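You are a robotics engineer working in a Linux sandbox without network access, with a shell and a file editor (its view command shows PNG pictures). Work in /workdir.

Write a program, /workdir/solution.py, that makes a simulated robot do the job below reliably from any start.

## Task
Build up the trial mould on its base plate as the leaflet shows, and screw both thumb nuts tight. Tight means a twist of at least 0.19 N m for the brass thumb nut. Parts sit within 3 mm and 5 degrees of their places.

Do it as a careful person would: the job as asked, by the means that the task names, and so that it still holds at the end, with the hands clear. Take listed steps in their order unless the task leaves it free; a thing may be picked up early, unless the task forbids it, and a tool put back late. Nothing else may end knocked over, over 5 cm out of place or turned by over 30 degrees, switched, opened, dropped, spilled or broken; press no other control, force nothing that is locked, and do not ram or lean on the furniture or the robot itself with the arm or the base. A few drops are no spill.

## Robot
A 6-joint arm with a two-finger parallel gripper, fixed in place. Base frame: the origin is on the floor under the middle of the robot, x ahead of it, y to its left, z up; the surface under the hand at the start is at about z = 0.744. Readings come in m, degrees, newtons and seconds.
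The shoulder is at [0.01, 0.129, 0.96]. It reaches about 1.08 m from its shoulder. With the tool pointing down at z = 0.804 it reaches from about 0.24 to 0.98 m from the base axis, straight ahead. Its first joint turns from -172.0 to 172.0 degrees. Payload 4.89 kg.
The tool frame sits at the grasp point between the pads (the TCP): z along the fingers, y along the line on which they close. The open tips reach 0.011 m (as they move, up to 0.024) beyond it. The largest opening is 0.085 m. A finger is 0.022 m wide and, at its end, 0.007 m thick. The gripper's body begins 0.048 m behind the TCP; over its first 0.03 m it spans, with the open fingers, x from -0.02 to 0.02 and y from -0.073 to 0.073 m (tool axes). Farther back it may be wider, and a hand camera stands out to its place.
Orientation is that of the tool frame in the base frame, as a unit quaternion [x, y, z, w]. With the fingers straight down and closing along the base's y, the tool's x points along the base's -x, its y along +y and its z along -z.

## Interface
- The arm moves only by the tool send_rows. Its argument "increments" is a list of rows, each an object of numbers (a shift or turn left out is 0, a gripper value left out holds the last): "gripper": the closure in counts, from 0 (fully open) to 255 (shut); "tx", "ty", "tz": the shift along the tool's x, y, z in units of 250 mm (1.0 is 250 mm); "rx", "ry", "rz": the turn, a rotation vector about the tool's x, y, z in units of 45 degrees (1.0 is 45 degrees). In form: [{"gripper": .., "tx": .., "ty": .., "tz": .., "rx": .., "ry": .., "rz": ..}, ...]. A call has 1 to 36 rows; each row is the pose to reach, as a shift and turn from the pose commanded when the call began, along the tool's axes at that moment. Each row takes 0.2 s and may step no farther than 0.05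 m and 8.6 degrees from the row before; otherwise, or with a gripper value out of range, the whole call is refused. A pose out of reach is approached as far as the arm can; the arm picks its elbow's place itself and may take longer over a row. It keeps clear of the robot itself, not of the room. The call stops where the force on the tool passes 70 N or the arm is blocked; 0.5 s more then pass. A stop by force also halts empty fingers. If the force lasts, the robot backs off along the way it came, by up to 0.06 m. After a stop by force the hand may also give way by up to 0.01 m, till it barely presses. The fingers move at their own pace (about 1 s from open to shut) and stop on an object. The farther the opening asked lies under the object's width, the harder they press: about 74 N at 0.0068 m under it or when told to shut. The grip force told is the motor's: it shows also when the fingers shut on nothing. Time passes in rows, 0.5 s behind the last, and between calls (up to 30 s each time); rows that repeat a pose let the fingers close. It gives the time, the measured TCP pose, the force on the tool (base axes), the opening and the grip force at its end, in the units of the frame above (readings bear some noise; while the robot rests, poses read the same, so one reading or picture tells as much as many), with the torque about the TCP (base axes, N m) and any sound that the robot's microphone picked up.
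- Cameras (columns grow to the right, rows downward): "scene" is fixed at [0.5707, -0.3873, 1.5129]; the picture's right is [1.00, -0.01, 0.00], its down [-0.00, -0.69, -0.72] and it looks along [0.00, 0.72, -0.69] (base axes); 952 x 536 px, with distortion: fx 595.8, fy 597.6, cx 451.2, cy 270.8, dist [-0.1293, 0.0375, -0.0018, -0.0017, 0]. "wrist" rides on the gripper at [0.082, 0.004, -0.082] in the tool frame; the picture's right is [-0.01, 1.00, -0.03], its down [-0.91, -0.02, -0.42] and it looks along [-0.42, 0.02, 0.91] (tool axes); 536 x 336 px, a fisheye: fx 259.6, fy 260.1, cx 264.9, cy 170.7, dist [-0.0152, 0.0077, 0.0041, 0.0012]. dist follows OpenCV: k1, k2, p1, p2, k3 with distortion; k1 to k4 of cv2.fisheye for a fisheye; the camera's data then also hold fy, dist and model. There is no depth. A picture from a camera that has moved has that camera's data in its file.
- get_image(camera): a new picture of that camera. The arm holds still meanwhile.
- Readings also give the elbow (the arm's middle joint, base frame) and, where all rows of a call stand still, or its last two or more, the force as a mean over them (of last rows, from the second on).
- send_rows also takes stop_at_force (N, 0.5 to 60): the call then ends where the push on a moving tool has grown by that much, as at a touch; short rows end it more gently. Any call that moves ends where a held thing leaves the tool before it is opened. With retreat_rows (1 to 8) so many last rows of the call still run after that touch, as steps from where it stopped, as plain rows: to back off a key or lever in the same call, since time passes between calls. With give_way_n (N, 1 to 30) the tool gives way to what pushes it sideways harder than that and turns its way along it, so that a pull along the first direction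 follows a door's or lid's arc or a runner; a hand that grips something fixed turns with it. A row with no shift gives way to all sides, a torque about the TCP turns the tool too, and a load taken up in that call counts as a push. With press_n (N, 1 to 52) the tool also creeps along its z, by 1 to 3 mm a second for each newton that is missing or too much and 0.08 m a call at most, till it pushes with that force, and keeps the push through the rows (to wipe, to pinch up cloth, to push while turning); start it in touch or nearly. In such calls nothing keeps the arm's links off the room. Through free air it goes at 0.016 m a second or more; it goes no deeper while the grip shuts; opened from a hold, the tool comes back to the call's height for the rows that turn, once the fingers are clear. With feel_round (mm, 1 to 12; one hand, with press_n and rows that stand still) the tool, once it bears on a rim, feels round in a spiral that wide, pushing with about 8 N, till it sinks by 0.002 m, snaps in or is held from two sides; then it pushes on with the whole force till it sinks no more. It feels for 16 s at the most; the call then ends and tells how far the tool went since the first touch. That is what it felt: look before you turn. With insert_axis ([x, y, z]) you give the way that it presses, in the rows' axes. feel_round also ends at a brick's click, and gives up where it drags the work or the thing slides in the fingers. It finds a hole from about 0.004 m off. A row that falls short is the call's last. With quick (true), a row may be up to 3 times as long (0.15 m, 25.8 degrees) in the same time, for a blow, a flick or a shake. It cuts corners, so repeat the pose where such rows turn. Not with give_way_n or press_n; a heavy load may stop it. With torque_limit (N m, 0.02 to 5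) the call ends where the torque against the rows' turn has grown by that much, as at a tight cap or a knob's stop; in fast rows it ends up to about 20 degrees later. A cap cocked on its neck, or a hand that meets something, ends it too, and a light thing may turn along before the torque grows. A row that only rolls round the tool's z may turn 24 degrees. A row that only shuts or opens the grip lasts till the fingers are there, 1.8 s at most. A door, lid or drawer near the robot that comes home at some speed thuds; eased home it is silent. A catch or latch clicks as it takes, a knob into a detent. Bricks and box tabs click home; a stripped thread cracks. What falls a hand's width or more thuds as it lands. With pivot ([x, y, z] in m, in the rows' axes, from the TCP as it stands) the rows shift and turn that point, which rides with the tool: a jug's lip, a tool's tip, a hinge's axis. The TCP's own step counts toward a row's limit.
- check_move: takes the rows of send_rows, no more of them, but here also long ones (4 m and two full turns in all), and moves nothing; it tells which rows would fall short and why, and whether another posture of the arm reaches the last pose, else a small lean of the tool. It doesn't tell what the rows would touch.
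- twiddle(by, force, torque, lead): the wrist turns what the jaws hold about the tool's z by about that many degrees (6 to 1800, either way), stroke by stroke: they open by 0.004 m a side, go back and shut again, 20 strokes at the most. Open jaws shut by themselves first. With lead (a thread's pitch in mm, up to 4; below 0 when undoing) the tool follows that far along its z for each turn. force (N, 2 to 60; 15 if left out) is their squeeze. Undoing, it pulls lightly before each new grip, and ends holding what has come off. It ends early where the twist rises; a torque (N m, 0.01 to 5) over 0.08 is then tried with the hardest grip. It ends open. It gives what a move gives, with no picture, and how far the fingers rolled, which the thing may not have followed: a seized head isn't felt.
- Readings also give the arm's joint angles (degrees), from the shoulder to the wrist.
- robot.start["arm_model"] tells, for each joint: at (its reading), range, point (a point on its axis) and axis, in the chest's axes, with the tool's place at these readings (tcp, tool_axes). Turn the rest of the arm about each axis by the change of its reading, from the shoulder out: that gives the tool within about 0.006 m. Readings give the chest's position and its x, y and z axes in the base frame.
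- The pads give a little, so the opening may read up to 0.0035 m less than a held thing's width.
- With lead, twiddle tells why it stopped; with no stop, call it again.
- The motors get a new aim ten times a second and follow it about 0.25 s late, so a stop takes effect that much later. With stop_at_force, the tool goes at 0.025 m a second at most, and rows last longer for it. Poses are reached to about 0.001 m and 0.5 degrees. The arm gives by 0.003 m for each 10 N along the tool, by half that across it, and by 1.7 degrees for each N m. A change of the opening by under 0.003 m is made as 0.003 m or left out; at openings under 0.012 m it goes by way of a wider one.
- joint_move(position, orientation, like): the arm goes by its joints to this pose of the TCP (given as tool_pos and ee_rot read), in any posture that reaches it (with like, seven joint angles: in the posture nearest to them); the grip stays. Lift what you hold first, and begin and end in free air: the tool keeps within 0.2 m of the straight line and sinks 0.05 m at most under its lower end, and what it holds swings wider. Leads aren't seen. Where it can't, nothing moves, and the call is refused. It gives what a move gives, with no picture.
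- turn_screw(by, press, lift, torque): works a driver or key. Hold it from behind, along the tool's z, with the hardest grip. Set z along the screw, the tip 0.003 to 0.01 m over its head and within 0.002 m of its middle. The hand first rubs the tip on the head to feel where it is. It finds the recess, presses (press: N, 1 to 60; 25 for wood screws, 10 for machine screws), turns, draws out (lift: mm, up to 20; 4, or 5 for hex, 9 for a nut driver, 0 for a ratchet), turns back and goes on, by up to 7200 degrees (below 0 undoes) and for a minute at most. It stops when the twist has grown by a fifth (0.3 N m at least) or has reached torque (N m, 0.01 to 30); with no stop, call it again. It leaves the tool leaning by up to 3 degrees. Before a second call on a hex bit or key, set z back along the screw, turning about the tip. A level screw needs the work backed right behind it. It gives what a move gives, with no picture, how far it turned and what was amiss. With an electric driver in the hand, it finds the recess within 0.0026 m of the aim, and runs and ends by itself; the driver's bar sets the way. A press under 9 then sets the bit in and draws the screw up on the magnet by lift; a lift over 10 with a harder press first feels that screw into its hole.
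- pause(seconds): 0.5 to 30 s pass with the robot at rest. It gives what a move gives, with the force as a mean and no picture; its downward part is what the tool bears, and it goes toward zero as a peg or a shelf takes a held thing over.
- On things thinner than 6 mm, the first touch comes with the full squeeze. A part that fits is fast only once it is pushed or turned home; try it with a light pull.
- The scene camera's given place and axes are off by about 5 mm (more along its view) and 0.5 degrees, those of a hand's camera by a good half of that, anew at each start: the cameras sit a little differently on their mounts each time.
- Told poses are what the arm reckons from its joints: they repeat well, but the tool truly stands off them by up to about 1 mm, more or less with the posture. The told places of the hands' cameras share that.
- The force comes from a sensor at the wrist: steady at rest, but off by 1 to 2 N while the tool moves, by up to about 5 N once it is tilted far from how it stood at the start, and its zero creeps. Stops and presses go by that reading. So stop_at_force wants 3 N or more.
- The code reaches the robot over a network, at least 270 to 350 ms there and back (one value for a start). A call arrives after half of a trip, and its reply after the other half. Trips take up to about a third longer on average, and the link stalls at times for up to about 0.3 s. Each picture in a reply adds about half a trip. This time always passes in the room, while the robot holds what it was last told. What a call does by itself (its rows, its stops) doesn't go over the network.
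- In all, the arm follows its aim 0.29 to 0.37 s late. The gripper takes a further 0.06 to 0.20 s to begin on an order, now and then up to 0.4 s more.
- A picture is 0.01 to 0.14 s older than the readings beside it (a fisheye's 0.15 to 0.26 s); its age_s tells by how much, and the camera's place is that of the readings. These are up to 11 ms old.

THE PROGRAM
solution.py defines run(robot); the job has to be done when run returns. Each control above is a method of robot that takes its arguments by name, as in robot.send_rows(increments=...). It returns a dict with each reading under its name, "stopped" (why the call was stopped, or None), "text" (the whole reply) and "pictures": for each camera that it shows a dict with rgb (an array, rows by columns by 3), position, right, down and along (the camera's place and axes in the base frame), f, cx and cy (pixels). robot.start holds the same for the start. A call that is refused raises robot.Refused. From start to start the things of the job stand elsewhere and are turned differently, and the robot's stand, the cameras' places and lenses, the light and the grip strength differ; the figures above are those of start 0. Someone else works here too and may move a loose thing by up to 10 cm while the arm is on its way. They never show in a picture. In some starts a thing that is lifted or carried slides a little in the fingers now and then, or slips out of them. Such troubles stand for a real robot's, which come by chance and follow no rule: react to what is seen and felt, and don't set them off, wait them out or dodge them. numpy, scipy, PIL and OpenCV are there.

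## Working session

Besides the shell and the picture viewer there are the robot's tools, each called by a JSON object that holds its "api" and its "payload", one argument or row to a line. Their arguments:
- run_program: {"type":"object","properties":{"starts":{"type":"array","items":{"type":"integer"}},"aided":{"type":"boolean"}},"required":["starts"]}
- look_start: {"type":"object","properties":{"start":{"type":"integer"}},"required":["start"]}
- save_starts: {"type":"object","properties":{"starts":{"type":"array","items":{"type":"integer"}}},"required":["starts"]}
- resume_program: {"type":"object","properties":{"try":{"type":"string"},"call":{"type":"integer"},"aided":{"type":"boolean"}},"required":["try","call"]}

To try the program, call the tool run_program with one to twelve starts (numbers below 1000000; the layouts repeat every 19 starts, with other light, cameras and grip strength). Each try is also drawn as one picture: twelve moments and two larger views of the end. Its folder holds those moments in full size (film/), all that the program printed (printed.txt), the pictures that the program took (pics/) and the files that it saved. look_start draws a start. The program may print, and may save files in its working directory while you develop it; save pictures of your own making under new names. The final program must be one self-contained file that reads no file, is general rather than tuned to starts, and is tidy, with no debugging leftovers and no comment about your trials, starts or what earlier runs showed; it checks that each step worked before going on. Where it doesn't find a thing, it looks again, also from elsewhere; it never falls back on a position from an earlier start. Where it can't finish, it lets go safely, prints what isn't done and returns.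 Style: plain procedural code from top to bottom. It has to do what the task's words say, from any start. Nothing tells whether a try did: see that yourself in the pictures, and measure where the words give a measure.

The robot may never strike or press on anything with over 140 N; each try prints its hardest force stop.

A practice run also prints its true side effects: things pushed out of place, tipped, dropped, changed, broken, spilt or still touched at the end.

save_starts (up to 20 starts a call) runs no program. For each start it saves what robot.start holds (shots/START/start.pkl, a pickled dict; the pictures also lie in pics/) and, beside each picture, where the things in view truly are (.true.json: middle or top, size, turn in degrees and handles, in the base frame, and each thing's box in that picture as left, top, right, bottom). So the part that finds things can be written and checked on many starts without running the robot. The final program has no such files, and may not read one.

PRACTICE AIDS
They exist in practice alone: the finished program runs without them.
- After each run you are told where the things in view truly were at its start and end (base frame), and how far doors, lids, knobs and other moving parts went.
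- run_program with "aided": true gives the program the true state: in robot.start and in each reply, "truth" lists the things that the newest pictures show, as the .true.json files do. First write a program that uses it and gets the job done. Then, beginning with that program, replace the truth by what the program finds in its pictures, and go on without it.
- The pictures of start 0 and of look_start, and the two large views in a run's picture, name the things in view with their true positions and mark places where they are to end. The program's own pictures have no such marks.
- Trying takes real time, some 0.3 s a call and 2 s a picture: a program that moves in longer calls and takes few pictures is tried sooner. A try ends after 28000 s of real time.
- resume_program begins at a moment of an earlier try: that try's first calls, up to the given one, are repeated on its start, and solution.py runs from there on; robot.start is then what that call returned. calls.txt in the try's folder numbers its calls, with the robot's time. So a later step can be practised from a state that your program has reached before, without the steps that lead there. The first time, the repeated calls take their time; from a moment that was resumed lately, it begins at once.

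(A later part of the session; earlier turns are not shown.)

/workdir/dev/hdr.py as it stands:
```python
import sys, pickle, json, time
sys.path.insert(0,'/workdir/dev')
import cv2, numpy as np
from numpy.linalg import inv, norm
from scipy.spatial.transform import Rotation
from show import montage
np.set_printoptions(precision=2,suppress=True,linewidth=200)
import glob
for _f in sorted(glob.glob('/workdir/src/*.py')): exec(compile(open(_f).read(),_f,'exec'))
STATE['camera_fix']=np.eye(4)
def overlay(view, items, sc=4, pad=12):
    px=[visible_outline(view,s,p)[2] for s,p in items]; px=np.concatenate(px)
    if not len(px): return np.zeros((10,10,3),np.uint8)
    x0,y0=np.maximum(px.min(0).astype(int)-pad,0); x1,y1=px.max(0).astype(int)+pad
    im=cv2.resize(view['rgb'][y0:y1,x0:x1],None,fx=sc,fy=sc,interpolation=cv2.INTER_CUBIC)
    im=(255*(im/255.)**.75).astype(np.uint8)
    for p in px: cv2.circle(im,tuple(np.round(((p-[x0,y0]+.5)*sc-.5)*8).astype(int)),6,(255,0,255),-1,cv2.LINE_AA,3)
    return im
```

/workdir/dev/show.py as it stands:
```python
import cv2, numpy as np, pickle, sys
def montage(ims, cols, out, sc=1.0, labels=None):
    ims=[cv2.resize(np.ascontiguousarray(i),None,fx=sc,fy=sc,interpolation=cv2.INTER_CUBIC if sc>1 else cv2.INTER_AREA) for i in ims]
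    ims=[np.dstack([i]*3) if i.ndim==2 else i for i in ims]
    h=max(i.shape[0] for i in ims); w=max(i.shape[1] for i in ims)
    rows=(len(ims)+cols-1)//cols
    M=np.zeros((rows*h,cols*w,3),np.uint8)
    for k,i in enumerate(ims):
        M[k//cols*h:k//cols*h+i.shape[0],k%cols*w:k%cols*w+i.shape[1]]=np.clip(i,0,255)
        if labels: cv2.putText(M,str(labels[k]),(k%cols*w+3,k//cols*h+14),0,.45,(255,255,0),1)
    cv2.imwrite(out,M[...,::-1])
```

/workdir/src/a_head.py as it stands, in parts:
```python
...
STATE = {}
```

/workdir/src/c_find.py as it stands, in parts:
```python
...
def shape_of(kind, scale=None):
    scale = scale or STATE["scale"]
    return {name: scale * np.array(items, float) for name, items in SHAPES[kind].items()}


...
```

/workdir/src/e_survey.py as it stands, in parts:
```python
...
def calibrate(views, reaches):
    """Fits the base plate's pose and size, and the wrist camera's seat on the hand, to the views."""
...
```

{"api": "run_program", "payload": {
  "starts": [19,1,21,3,42,5,25,7,27,9,29,11]
}}

```text
start 19: the program ran to its end; ended at 153 s after 66 calls; force stops 0; side effects: none; picture: runs/007_start19/film.png
truly, at the start (base frame, m): black ejector plate middle [0.362, 0.584, 0.75], turned -37.0 degrees; red retainer plate middle [0.447, 0.707, 0.749], turned 40.0 degrees; silver core plate middle [0.313, 0.488, 0.755], turned 132.0 degrees; ejector pin middle [0.736, 0.281, 0.793], turned 93.0 degrees; ejector pin middle [0.766, 0.263, 0.793], turned 162.0 degrees; ejector pin middle [0.796, 0.245, 0.793], turned 74.0 degrees; ejector pin middle [0.826, 0.227, 0.793], turned 97.0 degrees; brass stop collar middle [0.751, 0.012, 0.749], turned 4.0 degrees; blue return spring middle [0.677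, 0.478, 0.758], turned 135.0 degrees; grey riser block middle [0.529, 0.632, 0.775], turned 171.0 degrees; copper core insert middle [0.908, 0.113, 0.755], turned -110.0 degrees; black leader pin middle [0.888, 0.296, 0.769], turned 161.0 degrees; brass stop collar middle [0.646, 0.259, 0.749], turned -18.0 degrees; blue return spring middle [0.495, 0.223, 0.758], turned -99.0 degrees; grey riser block middle [0.52, 0.302, 0.775], turned 56.0 degrees; copper core insert middle [0.706, 0.144, 0.755], turned 73.0 degrees
truly, at the end (base frame, m): black ejector plate middle [0.362, 0.584, 0.75], turned -37.0 degrees; red retainer plate middle [0.447, 0.707, 0.749], turned 40.0 degrees; silver core plate middle [0.313, 0.488, 0.755], turned 132.0 degrees; ejector pin middle [0.736, 0.281, 0.793], turned 93.0 degrees; ejector pin middle [0.766, 0.263, 0.793], turned 162.0 degrees; ejector pin middle [0.796, 0.245, 0.793], turned 74.0 degrees; ejector pin middle [0.826, 0.227, 0.793], turned 97.0 degrees; brass stop collar middle [0.751, 0.012, 0.749], turned 4.0 degrees; blue return spring middle [0.677, 0.478, 0.758], turned 135.0 degrees; grey riser block middle [0.529, 0.632, 0.775], turned 171.0 degrees; copper core insert middle [0.908, 0.113, 0.755], turned -110.0 degrees; black leader pin middle [0.888, 0.296, 0.769], turned 161.0 degrees; brass stop collar middle [0.646, 0.259, 0.749], turned -18.0 degrees; blue return spring middle [0.495, 0.223, 0.758], turned -99.0 degrees; grey riser block middle [0.52, 0.302, 0.775], turned 56.0 degrees; copper core insert middle [0.706, 0.144, 0.755], turned 73.0 degrees
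0.54 0.68 0.70 1.0237359515469628 745.4680184479722 0.31123639647034906 [ 3.29  1.55 -1.62]

start 1: the program ran to its end; ended at 105 s after 57 calls; force stops 0; side effects: none; picture: runs/007_start1/film.png
truly, at the start (base frame, m): black ejector plate middle [0.366, 0.722, 0.738], turned -18.0 degrees; red retainer plate middle [0.34, 0.526, 0.737], turned -44.0 degrees; silver core plate middle [0.636, 0.658, 0.742], turned 135.0 degrees; ejector pin middle [0.789, 0.372, 0.78], turned 68.0 degrees; ejector pin middle [0.811, 0.345, 0.78], turned -146.0 degrees; ejector pin middle [0.832, 0.318, 0.78], turned -81.0 degrees; ejector pin middle [0.853, 0.291, 0.78], turned 174.0 degrees; brass stop collar middle [0.762, 0.082, 0.737], turned 178.0 degrees; blue return spring middle [0.552, 0.261, 0.745], turned -78.0 degrees; grey riser block middle [0.503, 0.643, 0.761], turned 140.0 degrees; copper core insert middle [0.741, 0.512, 0.742], turned -20.0 degrees; black leader pin middle [0.525, 0.388, 0.756], turned -73.0 degrees; brass stop collar middle [0.635, 0.147, 0.737], turned -160.0 degrees; blue return spring middle [0.648, 0.273, 0.745], turned 122.0 degrees; grey riser block middle [0.473, 0.571, 0.761], turned 96.0 degrees; copper core insert middle [0.79, 0.173, 0.742], turned 76.0 degrees
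truly, at the end (base frame, m): black ejector plate middle [0.366, 0.722, 0.738], turned -18.0 degrees; red retainer plate middle [0.34, 0.526, 0.737], turned -44.0 degrees; silver core plate middle [0.636, 0.658, 0.742], turned 135.0 degrees; ejector pin middle [0.789, 0.372, 0.78], turned 68.0 degrees; ejector pin middle [0.811, 0.345, 0.78], turned -146.0 degrees; ejector pin middle [0.832, 0.318, 0.78], turned -81.0 degrees; ejector pin middle [0.853, 0.291, 0.78], turned 174.0 degrees; brass stop collar middle [0.762, 0.082, 0.737], turned 178.0 degrees; blue return spring middle [0.552, 0.261, 0.745], turned -78.0 degrees; grey riser block middle [0.503, 0.643, 0.761], turned 140.0 degrees; copper core insert middle [0.741, 0.512, 0.742], turned -20.0 degrees; black leader pin middle [0.525, 0.388, 0.756], turned -73.0 degrees; brass stop collar middle [0.635, 0.147, 0.737], turned -160.0 degrees; blue return spring middle [0.648, 0.273, 0.745], turned 122.0 degrees; grey riser block middle [0.473, 0.571, 0.761], turned 96.0 degrees; copper core insert middle [0.79, 0.173, 0.742], turned 76.0 degrees
0.49 0.76 0.78 1.02517351707148 730.6307323163978 1.4057825745888977 [-2.2   3.92 -3.89]

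start 21: the program ran to its end; ended at 111 s after 58 calls; force stops 0; side effects: none; picture: runs/007_start21/film.png
truly, at the start (base frame, m): black ejector plate middle [0.411, 0.757, 0.755], turned 130.0 degrees; red retainer plate middle [0.541, 0.612, 0.754], turned 131.0 degrees; silver core plate middle [0.226, 0.679, 0.759], turned -52.0 degrees; ejector pin middle [0.692, 0.383, 0.796], turned -27.0 degrees; ejector pin middle [0.718, 0.362, 0.796], turned -14.0 degrees; ejector pin middle [0.744, 0.341, 0.796], turned 49.0 degrees; ejector pin middle [0.77, 0.32, 0.796], turned -136.0 degrees; brass stop collar middle [0.73, 0.467, 0.754], turned 95.0 degrees; blue return spring middle [0.617, 0.517, 0.762], turned -13.0 degrees; grey riser block middle [0.594, 0.313, 0.778], turned 114.0 degrees; copper core insert middle [0.524, 0.218, 0.759], turned 28.0 degrees; black leader pin middle [0.657, 0.18, 0.773], turned -65.0 degrees; brass stop collar middle [0.698, 0.483, 0.754], turned -142.0 degrees; blue return spring middle [0.716, 0.288, 0.762], turned -179.0 degrees; grey riser block middle [0.354, 0.507, 0.778], turned -111.0 degrees; copper core insert middle [0.386, 0.4, 0.759], turned 35.0 degrees
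truly, at the end (base frame, m): black ejector plate middle [0.411, 0.757, 0.755], turned 130.0 degrees; red retainer plate middle [0.541, 0.612, 0.754], turned 131.0 degrees; silver core plate middle [0.226, 0.679, 0.759], turned -52.0 degrees; brass stop collar middle [0.73, 0.467, 0.754], turned 95.0 degrees; blue return spring middle [0.617, 0.517, 0.762], turned -13.0 degrees; grey riser block middle [0.594, 0.313, 0.778], turned 114.0 degrees; copper core insert middle [0.524, 0.218, 0.759], turned 28.0 degrees; brass stop collar middle [0.698, 0.483, 0.754], turned -142.0 degrees; blue return spring middle [0.716, 0.288, 0.762], turned -179.0 degrees; grey riser block middle [0.354, 0.507, 0.778], turned -111.0 degrees; copper core insert middle [0.386, 0.4, 0.759], turned 35.0 degrees; black leader pin middle [0.936, 0.271, 0.773], turned -174.0 degrees; brass thumb nut middle [0.786, 0.238, 0.757], turned 179.0 degrees; pin rack middle [0.758, 0.329, 0.759], turned -39.0 degrees; leaflet middle [0.754, 0.723, 0.881], turned -46.0 degrees
0.46 0.70 0.73 0.9956264165042985 749.8996899479105 1.0012079221721706 [ 1.98 -3.18 -1.2 ]

start 3: the program ran to its end; ended at 107 s after 57 calls; force stops 0; side effects: none; picture: runs/007_start3/film.png
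truly, at the start (base frame, m): black ejector plate middle [0.705, 0.653, 0.752], turned 161.0 degrees; red retainer plate middle [0.401, 0.563, 0.751], turned -114.0 degrees; silver core plate middle [0.325, 0.721, 0.756], turned 42.0 degrees; ejector pin middle [0.772, 0.471, 0.797], turned -148.0 degrees; ejector pin middle [0.801, 0.449, 0.797], turned 0.0 degrees; ejector pin middle [0.83, 0.426, 0.797], turned -34.0 degrees; ejector pin middle [0.859, 0.403, 0.797], turned 141.0 degrees; brass stop collar middle [0.714, 0.436, 0.751], turned 55.0 degrees; blue return spring middle [0.783, 0.141, 0.759], turned 139.0 degrees; grey riser block middle [0.518, 0.379, 0.777], turned -56.0 degrees; copper core insert middle [0.665, 0.242, 0.757], turned -10.0 degrees; black leader pin middle [0.819, 0.573, 0.771], turned -79.0 degrees; brass stop collar middle [0.84, 0.185, 0.751], turned 34.0 degrees; blue return spring middle [0.735, 0.344, 0.759], turned 53.0 degrees; grey riser block middle [0.551, 0.291, 0.777], turned -77.0 degrees; copper core insert middle [0.599, 0.383, 0.757], turned -46.0 degrees
truly, at the end (base frame, m): black ejector plate middle [0.705, 0.653, 0.752], turned 161.0 degrees; red retainer plate middle [0.401, 0.563, 0.751], turned -114.0 degrees; silver core plate middle [0.325, 0.721, 0.756], turned 42.0 degrees; ejector pin middle [0.772, 0.471, 0.797], turned -148.0 degrees; ejector pin middle [0.801, 0.449, 0.797], turned 0.0 degrees; ejector pin middle [0.83, 0.426, 0.797], turned -34.0 degrees; ejector pin middle [0.859, 0.403, 0.797], turned 141.0 degrees; brass stop collar middle [0.714, 0.436, 0.751], turned 55.0 degrees; blue return spring middle [0.783, 0.141, 0.759], turned 139.0 degrees; grey riser block middle [0.518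, 0.379, 0.777], turned -56.0 degrees; copper core insert middle [0.665, 0.242, 0.757], turned -10.0 degrees; black leader pin middle [0.819, 0.573, 0.771], turned -79.0 degrees; brass stop collar middle [0.84, 0.185, 0.751], turned 34.0 degrees; blue return spring middle [0.735, 0.344, 0.759], turned 53.0 degrees; grey riser block middle [0.551, 0.291, 0.777], turned -77.0 degrees; copper core insert middle [0.599, 0.383, 0.757], turned -46.0 degrees
0.49 0.69 0.71 1.077598618157878 745.750918325393 0.4203965198859123 [-2.01  0.64  1.9 ]

start 42: the program ran to its end; ended at 108 s after 57 calls; force stops 0; side effects: none; picture: runs/007_start42/film.png
truly, at the start (base frame, m): black ejector plate middle [0.355, 0.563, 0.756], turned -1.0 degrees; red retainer plate middle [0.426, 0.691, 0.755], turned 157.0 degrees; silver core plate middle [0.487, 0.81, 0.76], turned 128.0 degrees; ejector pin middle [0.77, 0.382, 0.798], turned -65.0 degrees; ejector pin middle [0.802, 0.37, 0.798], turned -122.0 degrees; ejector pin middle [0.835, 0.359, 0.798], turned -10.0 degrees; ejector pin middle [0.867, 0.347, 0.798], turned -145.0 degrees; brass stop collar middle [0.584, 0.463, 0.755], turned 114.0 degrees; blue return spring middle [0.909, 0.437, 0.763], turned -129.0 degrees; grey riser block middle [0.527, 0.453, 0.78], turned -15.0 degrees; copper core insert middle [0.584, 0.384, 0.76], turned -45.0 degrees; black leader pin middle [0.709, 0.238, 0.774], turned 14.0 degrees; brass stop collar middle [0.731, 0.28, 0.755], turned -166.0 degrees; blue return spring middle [1.003, 0.489, 0.763], turned 107.0 degrees; grey riser block middle [0.606, 0.65, 0.78], turned -176.0 degrees; copper core insert middle [0.736, 0.562, 0.76], turned -175.0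 degrees
truly, at the end (base frame, m): black ejector plate middle [0.355, 0.563, 0.756], turned -1.0 degrees; red retainer plate middle [0.426, 0.691, 0.755], turned 157.0 degrees; silver core plate middle [0.487, 0.81, 0.76], turned 128.0 degrees; ejector pin middle [0.77, 0.382, 0.798], turned -65.0 degrees; ejector pin middle [0.802, 0.37, 0.798], turned -122.0 degrees; ejector pin middle [0.835, 0.359, 0.798], turned -10.0 degrees; ejector pin middle [0.867, 0.347, 0.798], turned -145.0 degrees; brass stop collar middle [0.584, 0.463, 0.755], turned 114.0 degrees; blue return spring middle [0.909, 0.437, 0.763], turned -129.0 degrees; grey riser block middle [0.527, 0.453, 0.78], turned -15.0 degrees; copper core insert middle [0.584, 0.384, 0.76], turned -45.0 degrees; black leader pin middle [0.709, 0.238, 0.774], turned 14.0 degrees; brass stop collar middle [0.731, 0.28, 0.755], turned -166.0 degrees; blue return spring middle [1.003, 0.489, 0.763], turned 107.0 degrees; grey riser block middle [0.606, 0.65, 0.78], turned -176.0 degrees; copper core insert middle [0.736, 0.562, 0.76], turned -175.0 degrees
0.59 0.71 0.74 1.0286373237862292 749.6909856005847 1.1988663073278758 [-1.66 -2.01 -0.87]

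start 5: the program ran to its end; ended at 109 s after 57 calls; force stops 0; side effects: none; picture: runs/007_start5/film.png
truly, at the start (base frame, m): black ejector plate middle [0.3, 0.564, 0.741], turned 54.0 degrees; red retainer plate middle [0.487, 0.701, 0.74], turned -84.0 degrees; silver core plate middle [0.158, 0.68, 0.745], turned 117.0 degrees; ejector pin middle [0.67, 0.409, 0.786], turned -51.0 degrees; ejector pin middle [0.692, 0.379, 0.786], turned -87.0 degrees; ejector pin middle [0.713, 0.349, 0.786], turned 10.0 degrees; ejector pin middle [0.734, 0.318, 0.786], turned 147.0 degrees; brass stop collar middle [0.836, 0.372, 0.74], turned 20.0 degrees; blue return spring middle [0.443, 0.308, 0.748], turned 144.0 degrees; grey riser block middle [0.368, 0.491, 0.766], turned -122.0 degrees; copper core insert middle [0.748, 0.148, 0.746], turned -75.0 degrees; black leader pin middle [0.823, 0.136, 0.76], turned 21.0 degrees; brass stop collar middle [0.359, 0.417, 0.74], turned -171.0 degrees; blue return spring middle [0.773, 0.472, 0.748], turned 76.0 degrees; grey riser block middle [0.609, 0.503, 0.766], turned -111.0 degrees; copper core insert middle [0.581, 0.275, 0.746], turned 5.0 degrees
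truly, at the end (base frame, m): black ejector plate middle [0.3, 0.564, 0.741], turned 54.0 degrees; red retainer plate middle [0.487, 0.701, 0.74], turned -84.0 degrees; silver core plate middle [0.158, 0.68, 0.745], turned 117.0 degrees; ejector pin middle [0.67, 0.409, 0.786], turned -51.0 degrees; ejector pin middle [0.692, 0.379, 0.786], turned -87.0 degrees; ejector pin middle [0.713, 0.349, 0.786], turned 10.0 degrees; ejector pin middle [0.734, 0.318, 0.786], turned 147.0 degrees; brass stop collar middle [0.836, 0.372, 0.74], turned 20.0 degrees; blue return spring middle [0.443, 0.308, 0.748], turned 144.0 degrees; grey riser block middle [0.368, 0.491, 0.766], turned -122.0 degrees; copper core insert middle [0.748, 0.148, 0.746], turned -75.0 degrees; black leader pin middle [0.823, 0.136, 0.76], turned 21.0 degrees; brass stop collar middle [0.359, 0.417, 0.74], turned -171.0 degrees; blue return spring middle [0.773, 0.472, 0.748], turned 76.0 degrees; grey riser block middle [0.609, 0.503, 0.766], turned -111.0 degrees; copper core insert middle [0.581, 0.275, 0.746], turned 5.0 degrees
0.73 0.76 0.77 1.094166789442011 734.8425904509652 0.9590253544635061 [-1.   -1.4  -0.58]

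start 25: the program ran to its end; ended at 211 s after 77 calls; force stops 0; side effects: none; picture: runs/007_start25/film.png
truly, at the start (base frame, m): black ejector plate middle [0.455, 0.295, 0.749], turned -114.0 degrees; red retainer plate middle [0.331, 0.688, 0.748], turned -54.0 degrees; silver core plate middle [0.242, 0.504, 0.753], turned 121.0 degrees; ejector pin middle [0.717, 0.323, 0.79], turned 77.0 degrees; ejector pin middle [0.75, 0.321, 0.79], turned -87.0 degrees; ejector pin middle [0.784, 0.318, 0.79], turned -141.0 degrees; ejector pin middle [0.818, 0.316, 0.79], turned 59.0 degrees; brass stop collar middle [0.597, 0.221, 0.748], turned -39.0 degrees; blue return spring middle [0.886, 0.132, 0.756], turned 32.0 degrees; grey riser block middle [0.391, 0.562, 0.772], turned 64.0 degrees; copper core insert middle [0.669, 0.241, 0.753], turned -111.0 degrees; black leader pin middle [0.801, 0.077, 0.767], turned 16.0 degrees; brass stop collar middle [0.342, 0.37, 0.748], turned -105.0 degrees; blue return spring middle [0.567, 0.262, 0.756], turned 107.0 degrees; grey riser block middle [0.671, 0.421, 0.772], turned 125.0 degrees; copper core insert middle [0.586, 0.139, 0.753], turned 98.0 degrees
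truly, at the end (base frame, m): black ejector plate middle [0.455, 0.295, 0.749], turned -114.0 degrees; red retainer plate middle [0.331, 0.688, 0.748], turned -54.0 degrees; silver core plate middle [0.242, 0.504, 0.753], turned 121.0 degrees; ejector pin middle [0.717, 0.323, 0.79], turned 77.0 degrees; ejector pin middle [0.75, 0.321, 0.79], turned -87.0 degrees; ejector pin middle [0.784, 0.318, 0.79], turned -141.0 degrees; ejector pin middle [0.818, 0.316, 0.79], turned 59.0 degrees; brass stop collar middle [0.597, 0.221, 0.748], turned -39.0 degrees; blue return spring middle [0.886, 0.132, 0.756], turned 32.0 degrees; grey riser block middle [0.391, 0.562, 0.772], turned 64.0 degrees; copper core insert middle [0.669, 0.241, 0.753], turned -111.0 degrees; black leader pin middle [0.801, 0.077, 0.767], turned 16.0 degrees; brass stop collar middle [0.342, 0.37, 0.748], turned -105.0 degrees; blue return spring middle [0.567, 0.262, 0.756], turned 107.0 degrees; grey riser block middle [0.671, 0.421, 0.772], turned 125.0 degrees; copper core insert middle [0.586, 0.139, 0.753], turned 98.0 degrees
0.54 0.78 0.79 1.003886748348375 742.5847293960628 1.1710870257704755 [-0.15 -0.99  1.63]

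start 7: the program ran to its end; ended at 104 s after 57 calls; force stops 0; side effects: none; picture: runs/007_start7/film.png
truly, at the start (base frame, m): black ejector plate middle [0.676, 0.635, 0.755], turned 98.0 degrees; red retainer plate middle [0.474, 0.851, 0.754], turned -25.0 degrees; silver core plate middle [0.336, 0.727, 0.758], turned -30.0 degrees; ejector pin middle [0.709, 0.415, 0.793], turned -170.0 degrees; ejector pin middle [0.741, 0.413, 0.793], turned 118.0 degrees; ejector pin middle [0.772, 0.411, 0.793], turned 17.0 degrees; ejector pin middle [0.804, 0.41, 0.793], turned -119.0 degrees; brass stop collar middle [0.613, 0.675, 0.754], turned -156.0 degrees; blue return spring middle [0.853, 0.217, 0.761], turned -82.0 degrees; grey riser block middle [0.553, 0.344, 0.776], turned -97.0 degrees; copper core insert middle [0.458, 0.443, 0.759], turned 129.0 degrees; black leader pin middle [0.87, 0.301, 0.771], turned 160.0 degrees; brass stop collar middle [0.956, 0.381, 0.754], turned 19.0 degrees; blue return spring middle [0.793, 0.199, 0.761], turned 31.0 degrees; grey riser block middle [0.748, 0.297, 0.776], turned 156.0 degrees; copper core insert middle [0.534, 0.473, 0.759], turned 6.0 degrees
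truly, at the end (base frame, m): black ejector plate middle [0.676, 0.635, 0.755], turned 98.0 degrees; red retainer plate middle [0.474, 0.851, 0.754], turned -25.0 degrees; silver core plate middle [0.336, 0.727, 0.758], turned -30.0 degrees; ejector pin middle [0.709, 0.415, 0.793], turned -170.0 degrees; ejector pin middle [0.741, 0.413, 0.793], turned 118.0 degrees; ejector pin middle [0.772, 0.411, 0.793], turned 17.0 degrees; ejector pin middle [0.804, 0.41, 0.793], turned -119.0 degrees; brass stop collar middle [0.613, 0.675, 0.754], turned -156.0 degrees; blue return spring middle [0.853, 0.217, 0.761], turned -82.0 degrees; grey riser block middle [0.553, 0.344, 0.776], turned -97.0 degrees; copper core insert middle [0.458, 0.443, 0.759], turned 129.0 degrees; black leader pin middle [0.87, 0.301, 0.771], turned 160.0 degrees; brass stop collar middle [0.956, 0.381, 0.754], turned 19.0 degrees; blue return spring middle [0.793, 0.199, 0.761], turned 31.0 degrees; grey riser block middle [0.748, 0.297, 0.776], turned 156.0 degrees; copper core insert middle [0.534, 0.473, 0.759], turned 6.0 degrees
0.46 0.68 0.70 0.9192152709319734 749.7254017907004 0.5004867923787515 [ 1.28 -0.44  1.26]

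start 27: the program ran to its end; ended at 105 s after 57 calls; force stops 0; side effects: none; picture: runs/007_start27/film.png
truly, at the start (base frame, m): black ejector plate middle [0.395, 0.722, 0.738], turned -40.0 degrees; red retainer plate middle [0.468, 0.834, 0.737], turned -72.0 degrees; silver core plate middle [0.278, 0.621, 0.741], turned -40.0 degrees; ejector pin middle [0.737, 0.548, 0.776], turned 127.0 degrees; ejector pin middle [0.768, 0.542, 0.776], turned -46.0 degrees; ejector pin middle [0.799, 0.536, 0.776], turned -23.0 degrees; ejector pin middle [0.83, 0.529, 0.776], turned 55.0 degrees; brass stop collar middle [0.621, 0.753, 0.737], turned -85.0 degrees; blue return spring middle [0.585, 0.333, 0.744], turned 140.0 degrees; grey riser block middle [0.468, 0.556, 0.759], turned 165.0 degrees; copper core insert middle [0.757, 0.475, 0.742], turned 59.0 degrees; black leader pin middle [0.902, 0.283, 0.754], turned 78.0 degrees; brass stop collar middle [0.67, 0.331, 0.737], turned -17.0 degrees; blue return spring middle [0.85, 0.172, 0.744], turned -56.0 degrees; grey riser block middle [0.666, 0.43, 0.759], turned -31.0 degrees; copper core insert middle [0.967, 0.394, 0.742], turned 22.0 degrees
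truly, at the end (base frame, m): black ejector plate middle [0.395, 0.722, 0.738], turned -40.0 degrees; red retainer plate middle [0.468, 0.834, 0.737], turned -72.0 degrees; silver core plate middle [0.278, 0.621, 0.741], turned -40.0 degrees; ejector pin middle [0.737, 0.548, 0.776], turned 127.0 degrees; ejector pin middle [0.768, 0.542, 0.776], turned -46.0 degrees; ejector pin middle [0.799, 0.536, 0.776], turned -23.0 degrees; ejector pin middle [0.83, 0.529, 0.776], turned 55.0 degrees; brass stop collar middle [0.621, 0.753, 0.737], turned -85.0 degrees; blue return spring middle [0.585, 0.333, 0.744], turned 140.0 degrees; grey riser block middle [0.468, 0.556, 0.759], turned 165.0 degrees; copper core insert middle [0.757, 0.475, 0.742], turned 59.0 degrees; black leader pin middle [0.902, 0.283, 0.754], turned 78.0 degrees; brass stop collar middle [0.67, 0.331, 0.737], turned -17.0 degrees; blue return spring middle [0.85, 0.172, 0.744], turned -56.0 degrees; grey riser block middle [0.666, 0.43, 0.759], turned -31.0 degrees; copper core insert middle [0.967, 0.394, 0.742], turned 22.0 degrees
0.37 0.72 0.74 0.9290649500405739 732.7566739276413 0.7214694688090049 [3.01 2.41 0.36]

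start 9: the program ran to its end; ended at 106 s after 57 calls; force stops 0; side effects: none; picture: runs/007_start9/film.png
truly, at the start (base frame, m): black ejector plate middle [0.432, 0.831, 0.743], turned -34.0 degrees; red retainer plate middle [0.369, 0.478, 0.742], turned 121.0 degrees; silver core plate middle [0.284, 0.684, 0.747], turned -19.0 degrees; ejector pin middle [0.698, 0.42, 0.785], turned 47.0 degrees; ejector pin middle [0.726, 0.399, 0.785], turned 171.0 degrees; ejector pin middle [0.753, 0.379, 0.785], turned 17.0 degrees; ejector pin middle [0.781, 0.358, 0.785], turned 152.0 degrees; brass stop collar middle [0.451, 0.37, 0.742], turned 155.0 degrees; blue return spring middle [0.868, 0.198, 0.75], turned 171.0 degrees; grey riser block middle [0.502, 0.708, 0.767], turned -37.0 degrees; copper core insert middle [0.699, 0.219, 0.747], turned -16.0 degrees; black leader pin middle [0.571, 0.565, 0.761], turned -177.0 degrees; brass stop collar middle [0.953, 0.381, 0.742], turned -138.0 degrees; blue return spring middle [0.531, 0.398, 0.75], turned -135.0 degrees; grey riser block middle [0.559, 0.244, 0.767], turned -119.0 degrees; copper core insert middle [0.764, 0.481, 0.747], turned -10.0 degrees
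truly, at the end (base frame, m): black ejector plate middle [0.432, 0.831, 0.743], turned -34.0 degrees; red retainer plate middle [0.369, 0.478, 0.742], turned 121.0 degrees; silver core plate middle [0.284, 0.684, 0.747], turned -19.0 degrees; ejector pin middle [0.726, 0.399, 0.785], turned 171.0 degrees; ejector pin middle [0.753, 0.379, 0.785], turned 17.0 degrees; ejector pin middle [0.781, 0.358, 0.785], turned 152.0 degrees; brass stop collar middle [0.451, 0.37, 0.742], turned 155.0 degrees; blue return spring middle [0.868, 0.198, 0.75], turned 171.0 degrees; grey riser block middle [0.502, 0.708, 0.767], turned -37.0 degrees; copper core insert middle [0.699, 0.219, 0.747], turned -16.0 degrees; black leader pin middle [0.571, 0.565, 0.761], turned -177.0 degrees; brass stop collar middle [0.953, 0.381, 0.742], turned -138.0 degrees; blue return spring middle [0.531, 0.398, 0.75], turned -135.0 degrees; grey riser block middle [0.559, 0.244, 0.767], turned -119.0 degrees; copper core insert middle [0.764, 0.481, 0.747], turned -10.0 degrees; black leader pin middle [0.688, 0.526, 0.761], turned 174.0 degrees
0.50 0.68 0.69 1.0221330504360373 736.3546616227828 0.8645190912649241 [-1.88  1.03  0.76]

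start 29: the program ran to its end; ended at 218 s after 77 calls; force stops 0; side effects: none; picture: runs/007_start29/film.png
truly, at the start (base frame, m): black ejector plate middle [0.276, 0.648, 0.756], turned -43.0 degrees; red retainer plate middle [0.599, 0.692, 0.755], turned -78.0 degrees; silver core plate middle [0.437, 0.791, 0.76], turned -72.0 degrees; ejector pin middle [0.701, 0.444, 0.8], turned 94.0 degrees; ejector pin middle [0.732, 0.425, 0.8], turned 5.0 degrees; ejector pin middle [0.763, 0.406, 0.8], turned 104.0 degrees; ejector pin middle [0.794, 0.387, 0.8], turned 69.0 degrees; brass stop collar middle [0.718, 0.258, 0.755], turned 140.0 degrees; blue return spring middle [0.63, 0.386, 0.764], turned -9.0 degrees; grey riser block middle [0.571, 0.257, 0.781], turned 71.0 degrees; copper core insert middle [0.971, 0.366, 0.761], turned -93.0 degrees; black leader pin middle [0.689, 0.513, 0.775], turned -138.0 degrees; brass stop collar middle [0.662, 0.198, 0.755], turned -119.0 degrees; blue return spring middle [0.675, 0.358, 0.764], turned 146.0 degrees; grey riser block middle [0.655, 0.279, 0.781], turned -55.0 degrees; copper core insert middle [0.512, 0.4, 0.761], turned -36.0 degrees
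truly, at the end (base frame, m): black ejector plate middle [0.276, 0.648, 0.756], turned -43.0 degrees; red retainer plate middle [0.599, 0.692, 0.755], turned -78.0 degrees; silver core plate middle [0.437, 0.791, 0.76], turned -72.0 degrees; ejector pin middle [0.701, 0.444, 0.8], turned 94.0 degrees; ejector pin middle [0.732, 0.425, 0.8], turned 5.0 degrees; ejector pin middle [0.763, 0.406, 0.8], turned 104.0 degrees; ejector pin middle [0.794, 0.387, 0.8], turned 69.0 degrees; brass stop collar middle [0.718, 0.258, 0.755], turned 140.0 degrees; blue return spring middle [0.63, 0.386, 0.764], turned -9.0 degrees; grey riser block middle [0.571, 0.257, 0.781], turned 71.0 degrees; copper core insert middle [0.971, 0.366, 0.761], turned -93.0 degrees; black leader pin middle [0.689, 0.513, 0.775], turned -138.0 degrees; brass stop collar middle [0.662, 0.198, 0.755], turned -119.0 degrees; blue return spring middle [0.675, 0.358, 0.764], turned 146.0 degrees; grey riser block middle [0.655, 0.279, 0.781], turned -55.0 degrees; copper core insert middle [0.512, 0.4, 0.761], turned -36.0 degrees
0.55 0.72 0.74 1.0688554720956427 750.3497753236752 0.6579808301842149 [-2.76  0.92 -1.96]

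start 11: the program ran to its end; ended at 113 s after 57 calls; force stops 0; side effects: none; picture: runs/007_start11/film.png
truly, at the start (base frame, m): black ejector plate middle [0.374, 0.766, 0.751], turned -24.0 degrees; red retainer plate middle [0.466, 0.852, 0.75], turned 95.0 degrees; silver core plate middle [0.262, 0.702, 0.756], turned -42.0 degrees; ejector pin middle [0.752, 0.511, 0.796], turned 83.0 degrees; ejector pin middle [0.786, 0.499, 0.796], turned -75.0 degrees; ejector pin middle [0.821, 0.487, 0.796], turned -117.0 degrees; ejector pin middle [0.855, 0.476, 0.796], turned -55.0 degrees; brass stop collar middle [0.5, 0.5, 0.75], turned 125.0 degrees; blue return spring middle [0.704, 0.625, 0.759], turned 140.0 degrees; grey riser block middle [0.402, 0.606, 0.777], turned -77.0 degrees; copper core insert middle [0.716, 0.401, 0.756], turned -130.0 degrees; black leader pin middle [0.761, 0.64, 0.771], turned 100.0 degrees; brass stop collar middle [0.398, 0.491, 0.75], turned -83.0 degrees; blue return spring middle [0.838, 0.279, 0.759], turned 13.0 degrees; grey riser block middle [0.618, 0.501, 0.777], turned -117.0 degrees; copper core insert middle [0.559, 0.414, 0.756], turned -109.0 degrees
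truly, at the end (base frame, m): black ejector plate middle [0.374, 0.766, 0.751], turned -24.0 degrees; red retainer plate middle [0.466, 0.852, 0.75], turned 95.0 degrees; silver core plate middle [0.262, 0.702, 0.756], turned -42.0 degrees; ejector pin middle [0.752, 0.511, 0.796], turned 83.0 degrees; ejector pin middle [0.786, 0.499, 0.796], turned -75.0 degrees; ejector pin middle [0.821, 0.487, 0.796], turned -117.0 degrees; ejector pin middle [0.855, 0.476, 0.796], turned -55.0 degrees; brass stop collar middle [0.5, 0.5, 0.75], turned 125.0 degrees; blue return spring middle [0.704, 0.625, 0.759], turned 140.0 degrees; grey riser block middle [0.402, 0.606, 0.777], turned -77.0 degrees; copper core insert middle [0.716, 0.401, 0.756], turned -130.0 degrees; black leader pin middle [0.761, 0.64, 0.771], turned 100.0 degrees; brass stop collar middle [0.398, 0.491, 0.75], turned -83.0 degrees; blue return spring middle [0.838, 0.279, 0.759], turned 13.0 degrees; grey riser block middle [0.618, 0.501, 0.777], turned -117.0 degrees; copper core insert middle [0.559, 0.414, 0.756], turned -109.0 degrees
0.50 0.56 0.59 1.126770450179974 743.8853970940767 1.6271638002824602 [-2.18  2.95 -4.27]
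```

```bash
cd /workdir; for d in runs/*; do [ -f $d/survey.pkl ] && echo $d $(cat $d/printed.txt); done
```

```text
runs/006_start14 0.55 0.76 0.77 1.0719922858782778 740.55599897105 1.2729402701876324 [ 0.69 2.18 -0.39]
runs/007_start1 0.49 0.76 0.78 1.02517351707148 730.6307323163978 1.4057825745888977 [-2.2 3.92 -3.89]
runs/007_start11 0.50 0.56 0.59 1.126770450179974 743.8853970940767 1.6271638002824602 [-2.18 2.95 -4.27]
runs/007_start19 0.54 0.68 0.70 1.0237359515469628 745.4680184479722 0.31123639647034906 [ 3.29 1.55 -1.62]
runs/007_start21 0.46 0.70 0.73 0.9956264165042985 749.8996899479105 1.0012079221721706 [ 1.98 -3.18 -1.2 ]
runs/007_start25 0.54 0.78 0.79 1.003886748348375 742.5847293960628 1.1710870257704755 [-0.15 -0.99 1.63]
runs/007_start27 0.37 0.72 0.74 0.9290649500405739 732.7566739276413 0.7214694688090049 [3.01 2.41 0.36]
runs/007_start29 0.55 0.72 0.74 1.0688554720956427 750.3497753236752 0.6579808301842149 [-2.76 0.92 -1.96]
runs/007_start3 0.49 0.69 0.71 1.077598618157878 745.750918325393 0.4203965198859123 [-2.01 0.64 1.9 ]
runs/007_start42 0.59 0.71 0.74 1.0286373237862292 749.6909856005847 1.1988663073278758 [-1.66 -2.01 -0.87]
runs/007_start5 0.73 0.76 0.77 1.094166789442011 734.8425904509652 0.9590253544635061 [-1. -1.4 -0.58]
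runs/007_start7 0.46 0.68 0.70 0.9192152709319734 749.7254017907004 0.5004867923787515 [ 1.28 -0.44 1.26]
runs/007_start9 0.50 0.68 0.69 1.0221330504360373 736.3546616227828 0.8645190912649241 [-1.88 1.03 0.76]
```

```bash
cd /workdir
cat >> dev/hdr.py <<'EOF'
def surveys(pattern='runs/00[67]_*'):
    for f in sorted(glob.glob('/workdir/'+pattern+'/survey.pkl')):
        d=pickle.load(open(f,'rb')); n=int(f.split('start')[1].split('/')[0]); STATE.clear(); STATE.update(d['state'])
        d['n']=n; d['truth']=json.load(open(f'/workdir/shots/{n%19}/pics/000_scene.true.json'))['things']
        T={x['name']:x for x in d['truth']}
        d['scale']=(T['silver core plate']['size'][0]*184+T['black ejector plate']['size'][0]*126+T['ejector pin']['size'][2]*73)*1000/(184**2+126**2+73**2); d['bench']=1000*T['silver core plate']['foot_top_z'][0]
        yield d
EOF
cat > dev/t2.py <<'EOF'
from hdr import *
ims=[]
for d in surveys():
    s0=STATE['scale']
    a=calibrate(d['close']+d['views'],(6,5,4,3,2,2,2,2,2))
    print(d['n'],'%.2f scale %.3f %.3f true %.3f bench %.1f touch %.2f'%(a,s0,STATE['scale'],d['scale'],STATE['bench']-d['bench'],d['touch']-STATE['base'][2,3]),STATE['camera_fix'][:3,3],Rotation.from_matrix(STATE['camera_fix'][:3,:3]).as_rotvec(degrees=True),np.degrees(STATE['base'][2,:2]))
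    if d['n'] in (11,19): ims+=[overlay(v,[(shape_of('base'),STATE['base'])],3) for v in (d['close'][3],d['close'][4])]
montage(ims,2,'v/a.png')
EOF
python3 dev/t2.py
```

```text
14 0.76 scale 1.072 1.047 true 1.044 bench 0.9 touch 0.32 [0.78 2.18 5.15] [ 0.05  0.2  -0.01] [0.02 0.07]
1 0.76 scale 1.025 1.008 true 1.006 bench -0.8 touch 1.10 [-2.48  4.23  0.38] [0.24 0.23 0.02] [ 0.08 -0.05]
11 0.75 scale 1.127 1.076 true 1.074 bench 0.8 touch 0.44 [-2.88  2.71  7.05] [ 0.12 -0.07 -0.14] [ 0.01 -0.03]
19 0.69 scale 1.024 1.034 true 1.032 bench 1.1 touch 0.49 [ 3.44  1.74 -3.91] [ 0.14  0.13 -0.11] [-0.    0.04]
21 0.72 scale 0.996 0.988 true 0.984 bench 1.3 touch 0.72 [ 2.35 -2.61  0.86] [ 0.23 -0.11  0.27] [0.06 0.01]
25 0.78 scale 1.004 0.989 true 0.990 bench 0.4 touch 0.60 [-0.43 -1.15  5.21] [-0.19  0.21  0.46] [-0.   -0.08]
27 0.73 scale 0.929 0.928 true 0.925 bench 0.9 touch 0.61 [2.9  2.46 0.62] [ 0.12  0.32 -0.19] [ 0.06 -0.05]
29 0.72 scale 1.069 1.063 true 1.060 bench 0.6 touch 0.45 [-2.28  0.72 -0.82] [-0.27  0.08 -0.09] [0.05 0.02]
3 0.69 scale 1.078 1.083 true 1.081 bench 0.7 touch 0.35 [-1.91  0.36  0.64] [-0.22 -0.12  0.2 ] [-0.01 -0.12]
42 0.72 scale 1.029 1.012 true 1.010 bench 0.7 touch 0.48 [-1.63 -1.96  2.91] [0.03 0.12 0.06] [0.04 0.05]
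5 0.76 scale 1.094 1.084 true 1.081 bench 1.3 touch 0.69 [-0.93 -1.4   1.77] [-0.18  0.11  0.03] [ 0.08 -0.03]
7 0.68 scale 0.919 0.933 true 0.929 bench 0.0 touch 1.01 [ 1.07 -0.21 -2.29] [-0.26  0.25 -0.06] [ 0.06 -0.12]
9 0.69 scale 1.022 1.020 true 1.016 bench -0.4 touch 0.68 [-1.72  0.77  1.1 ] [-0.29 -0.05  0.18] [ 0.04 -0.04]
```

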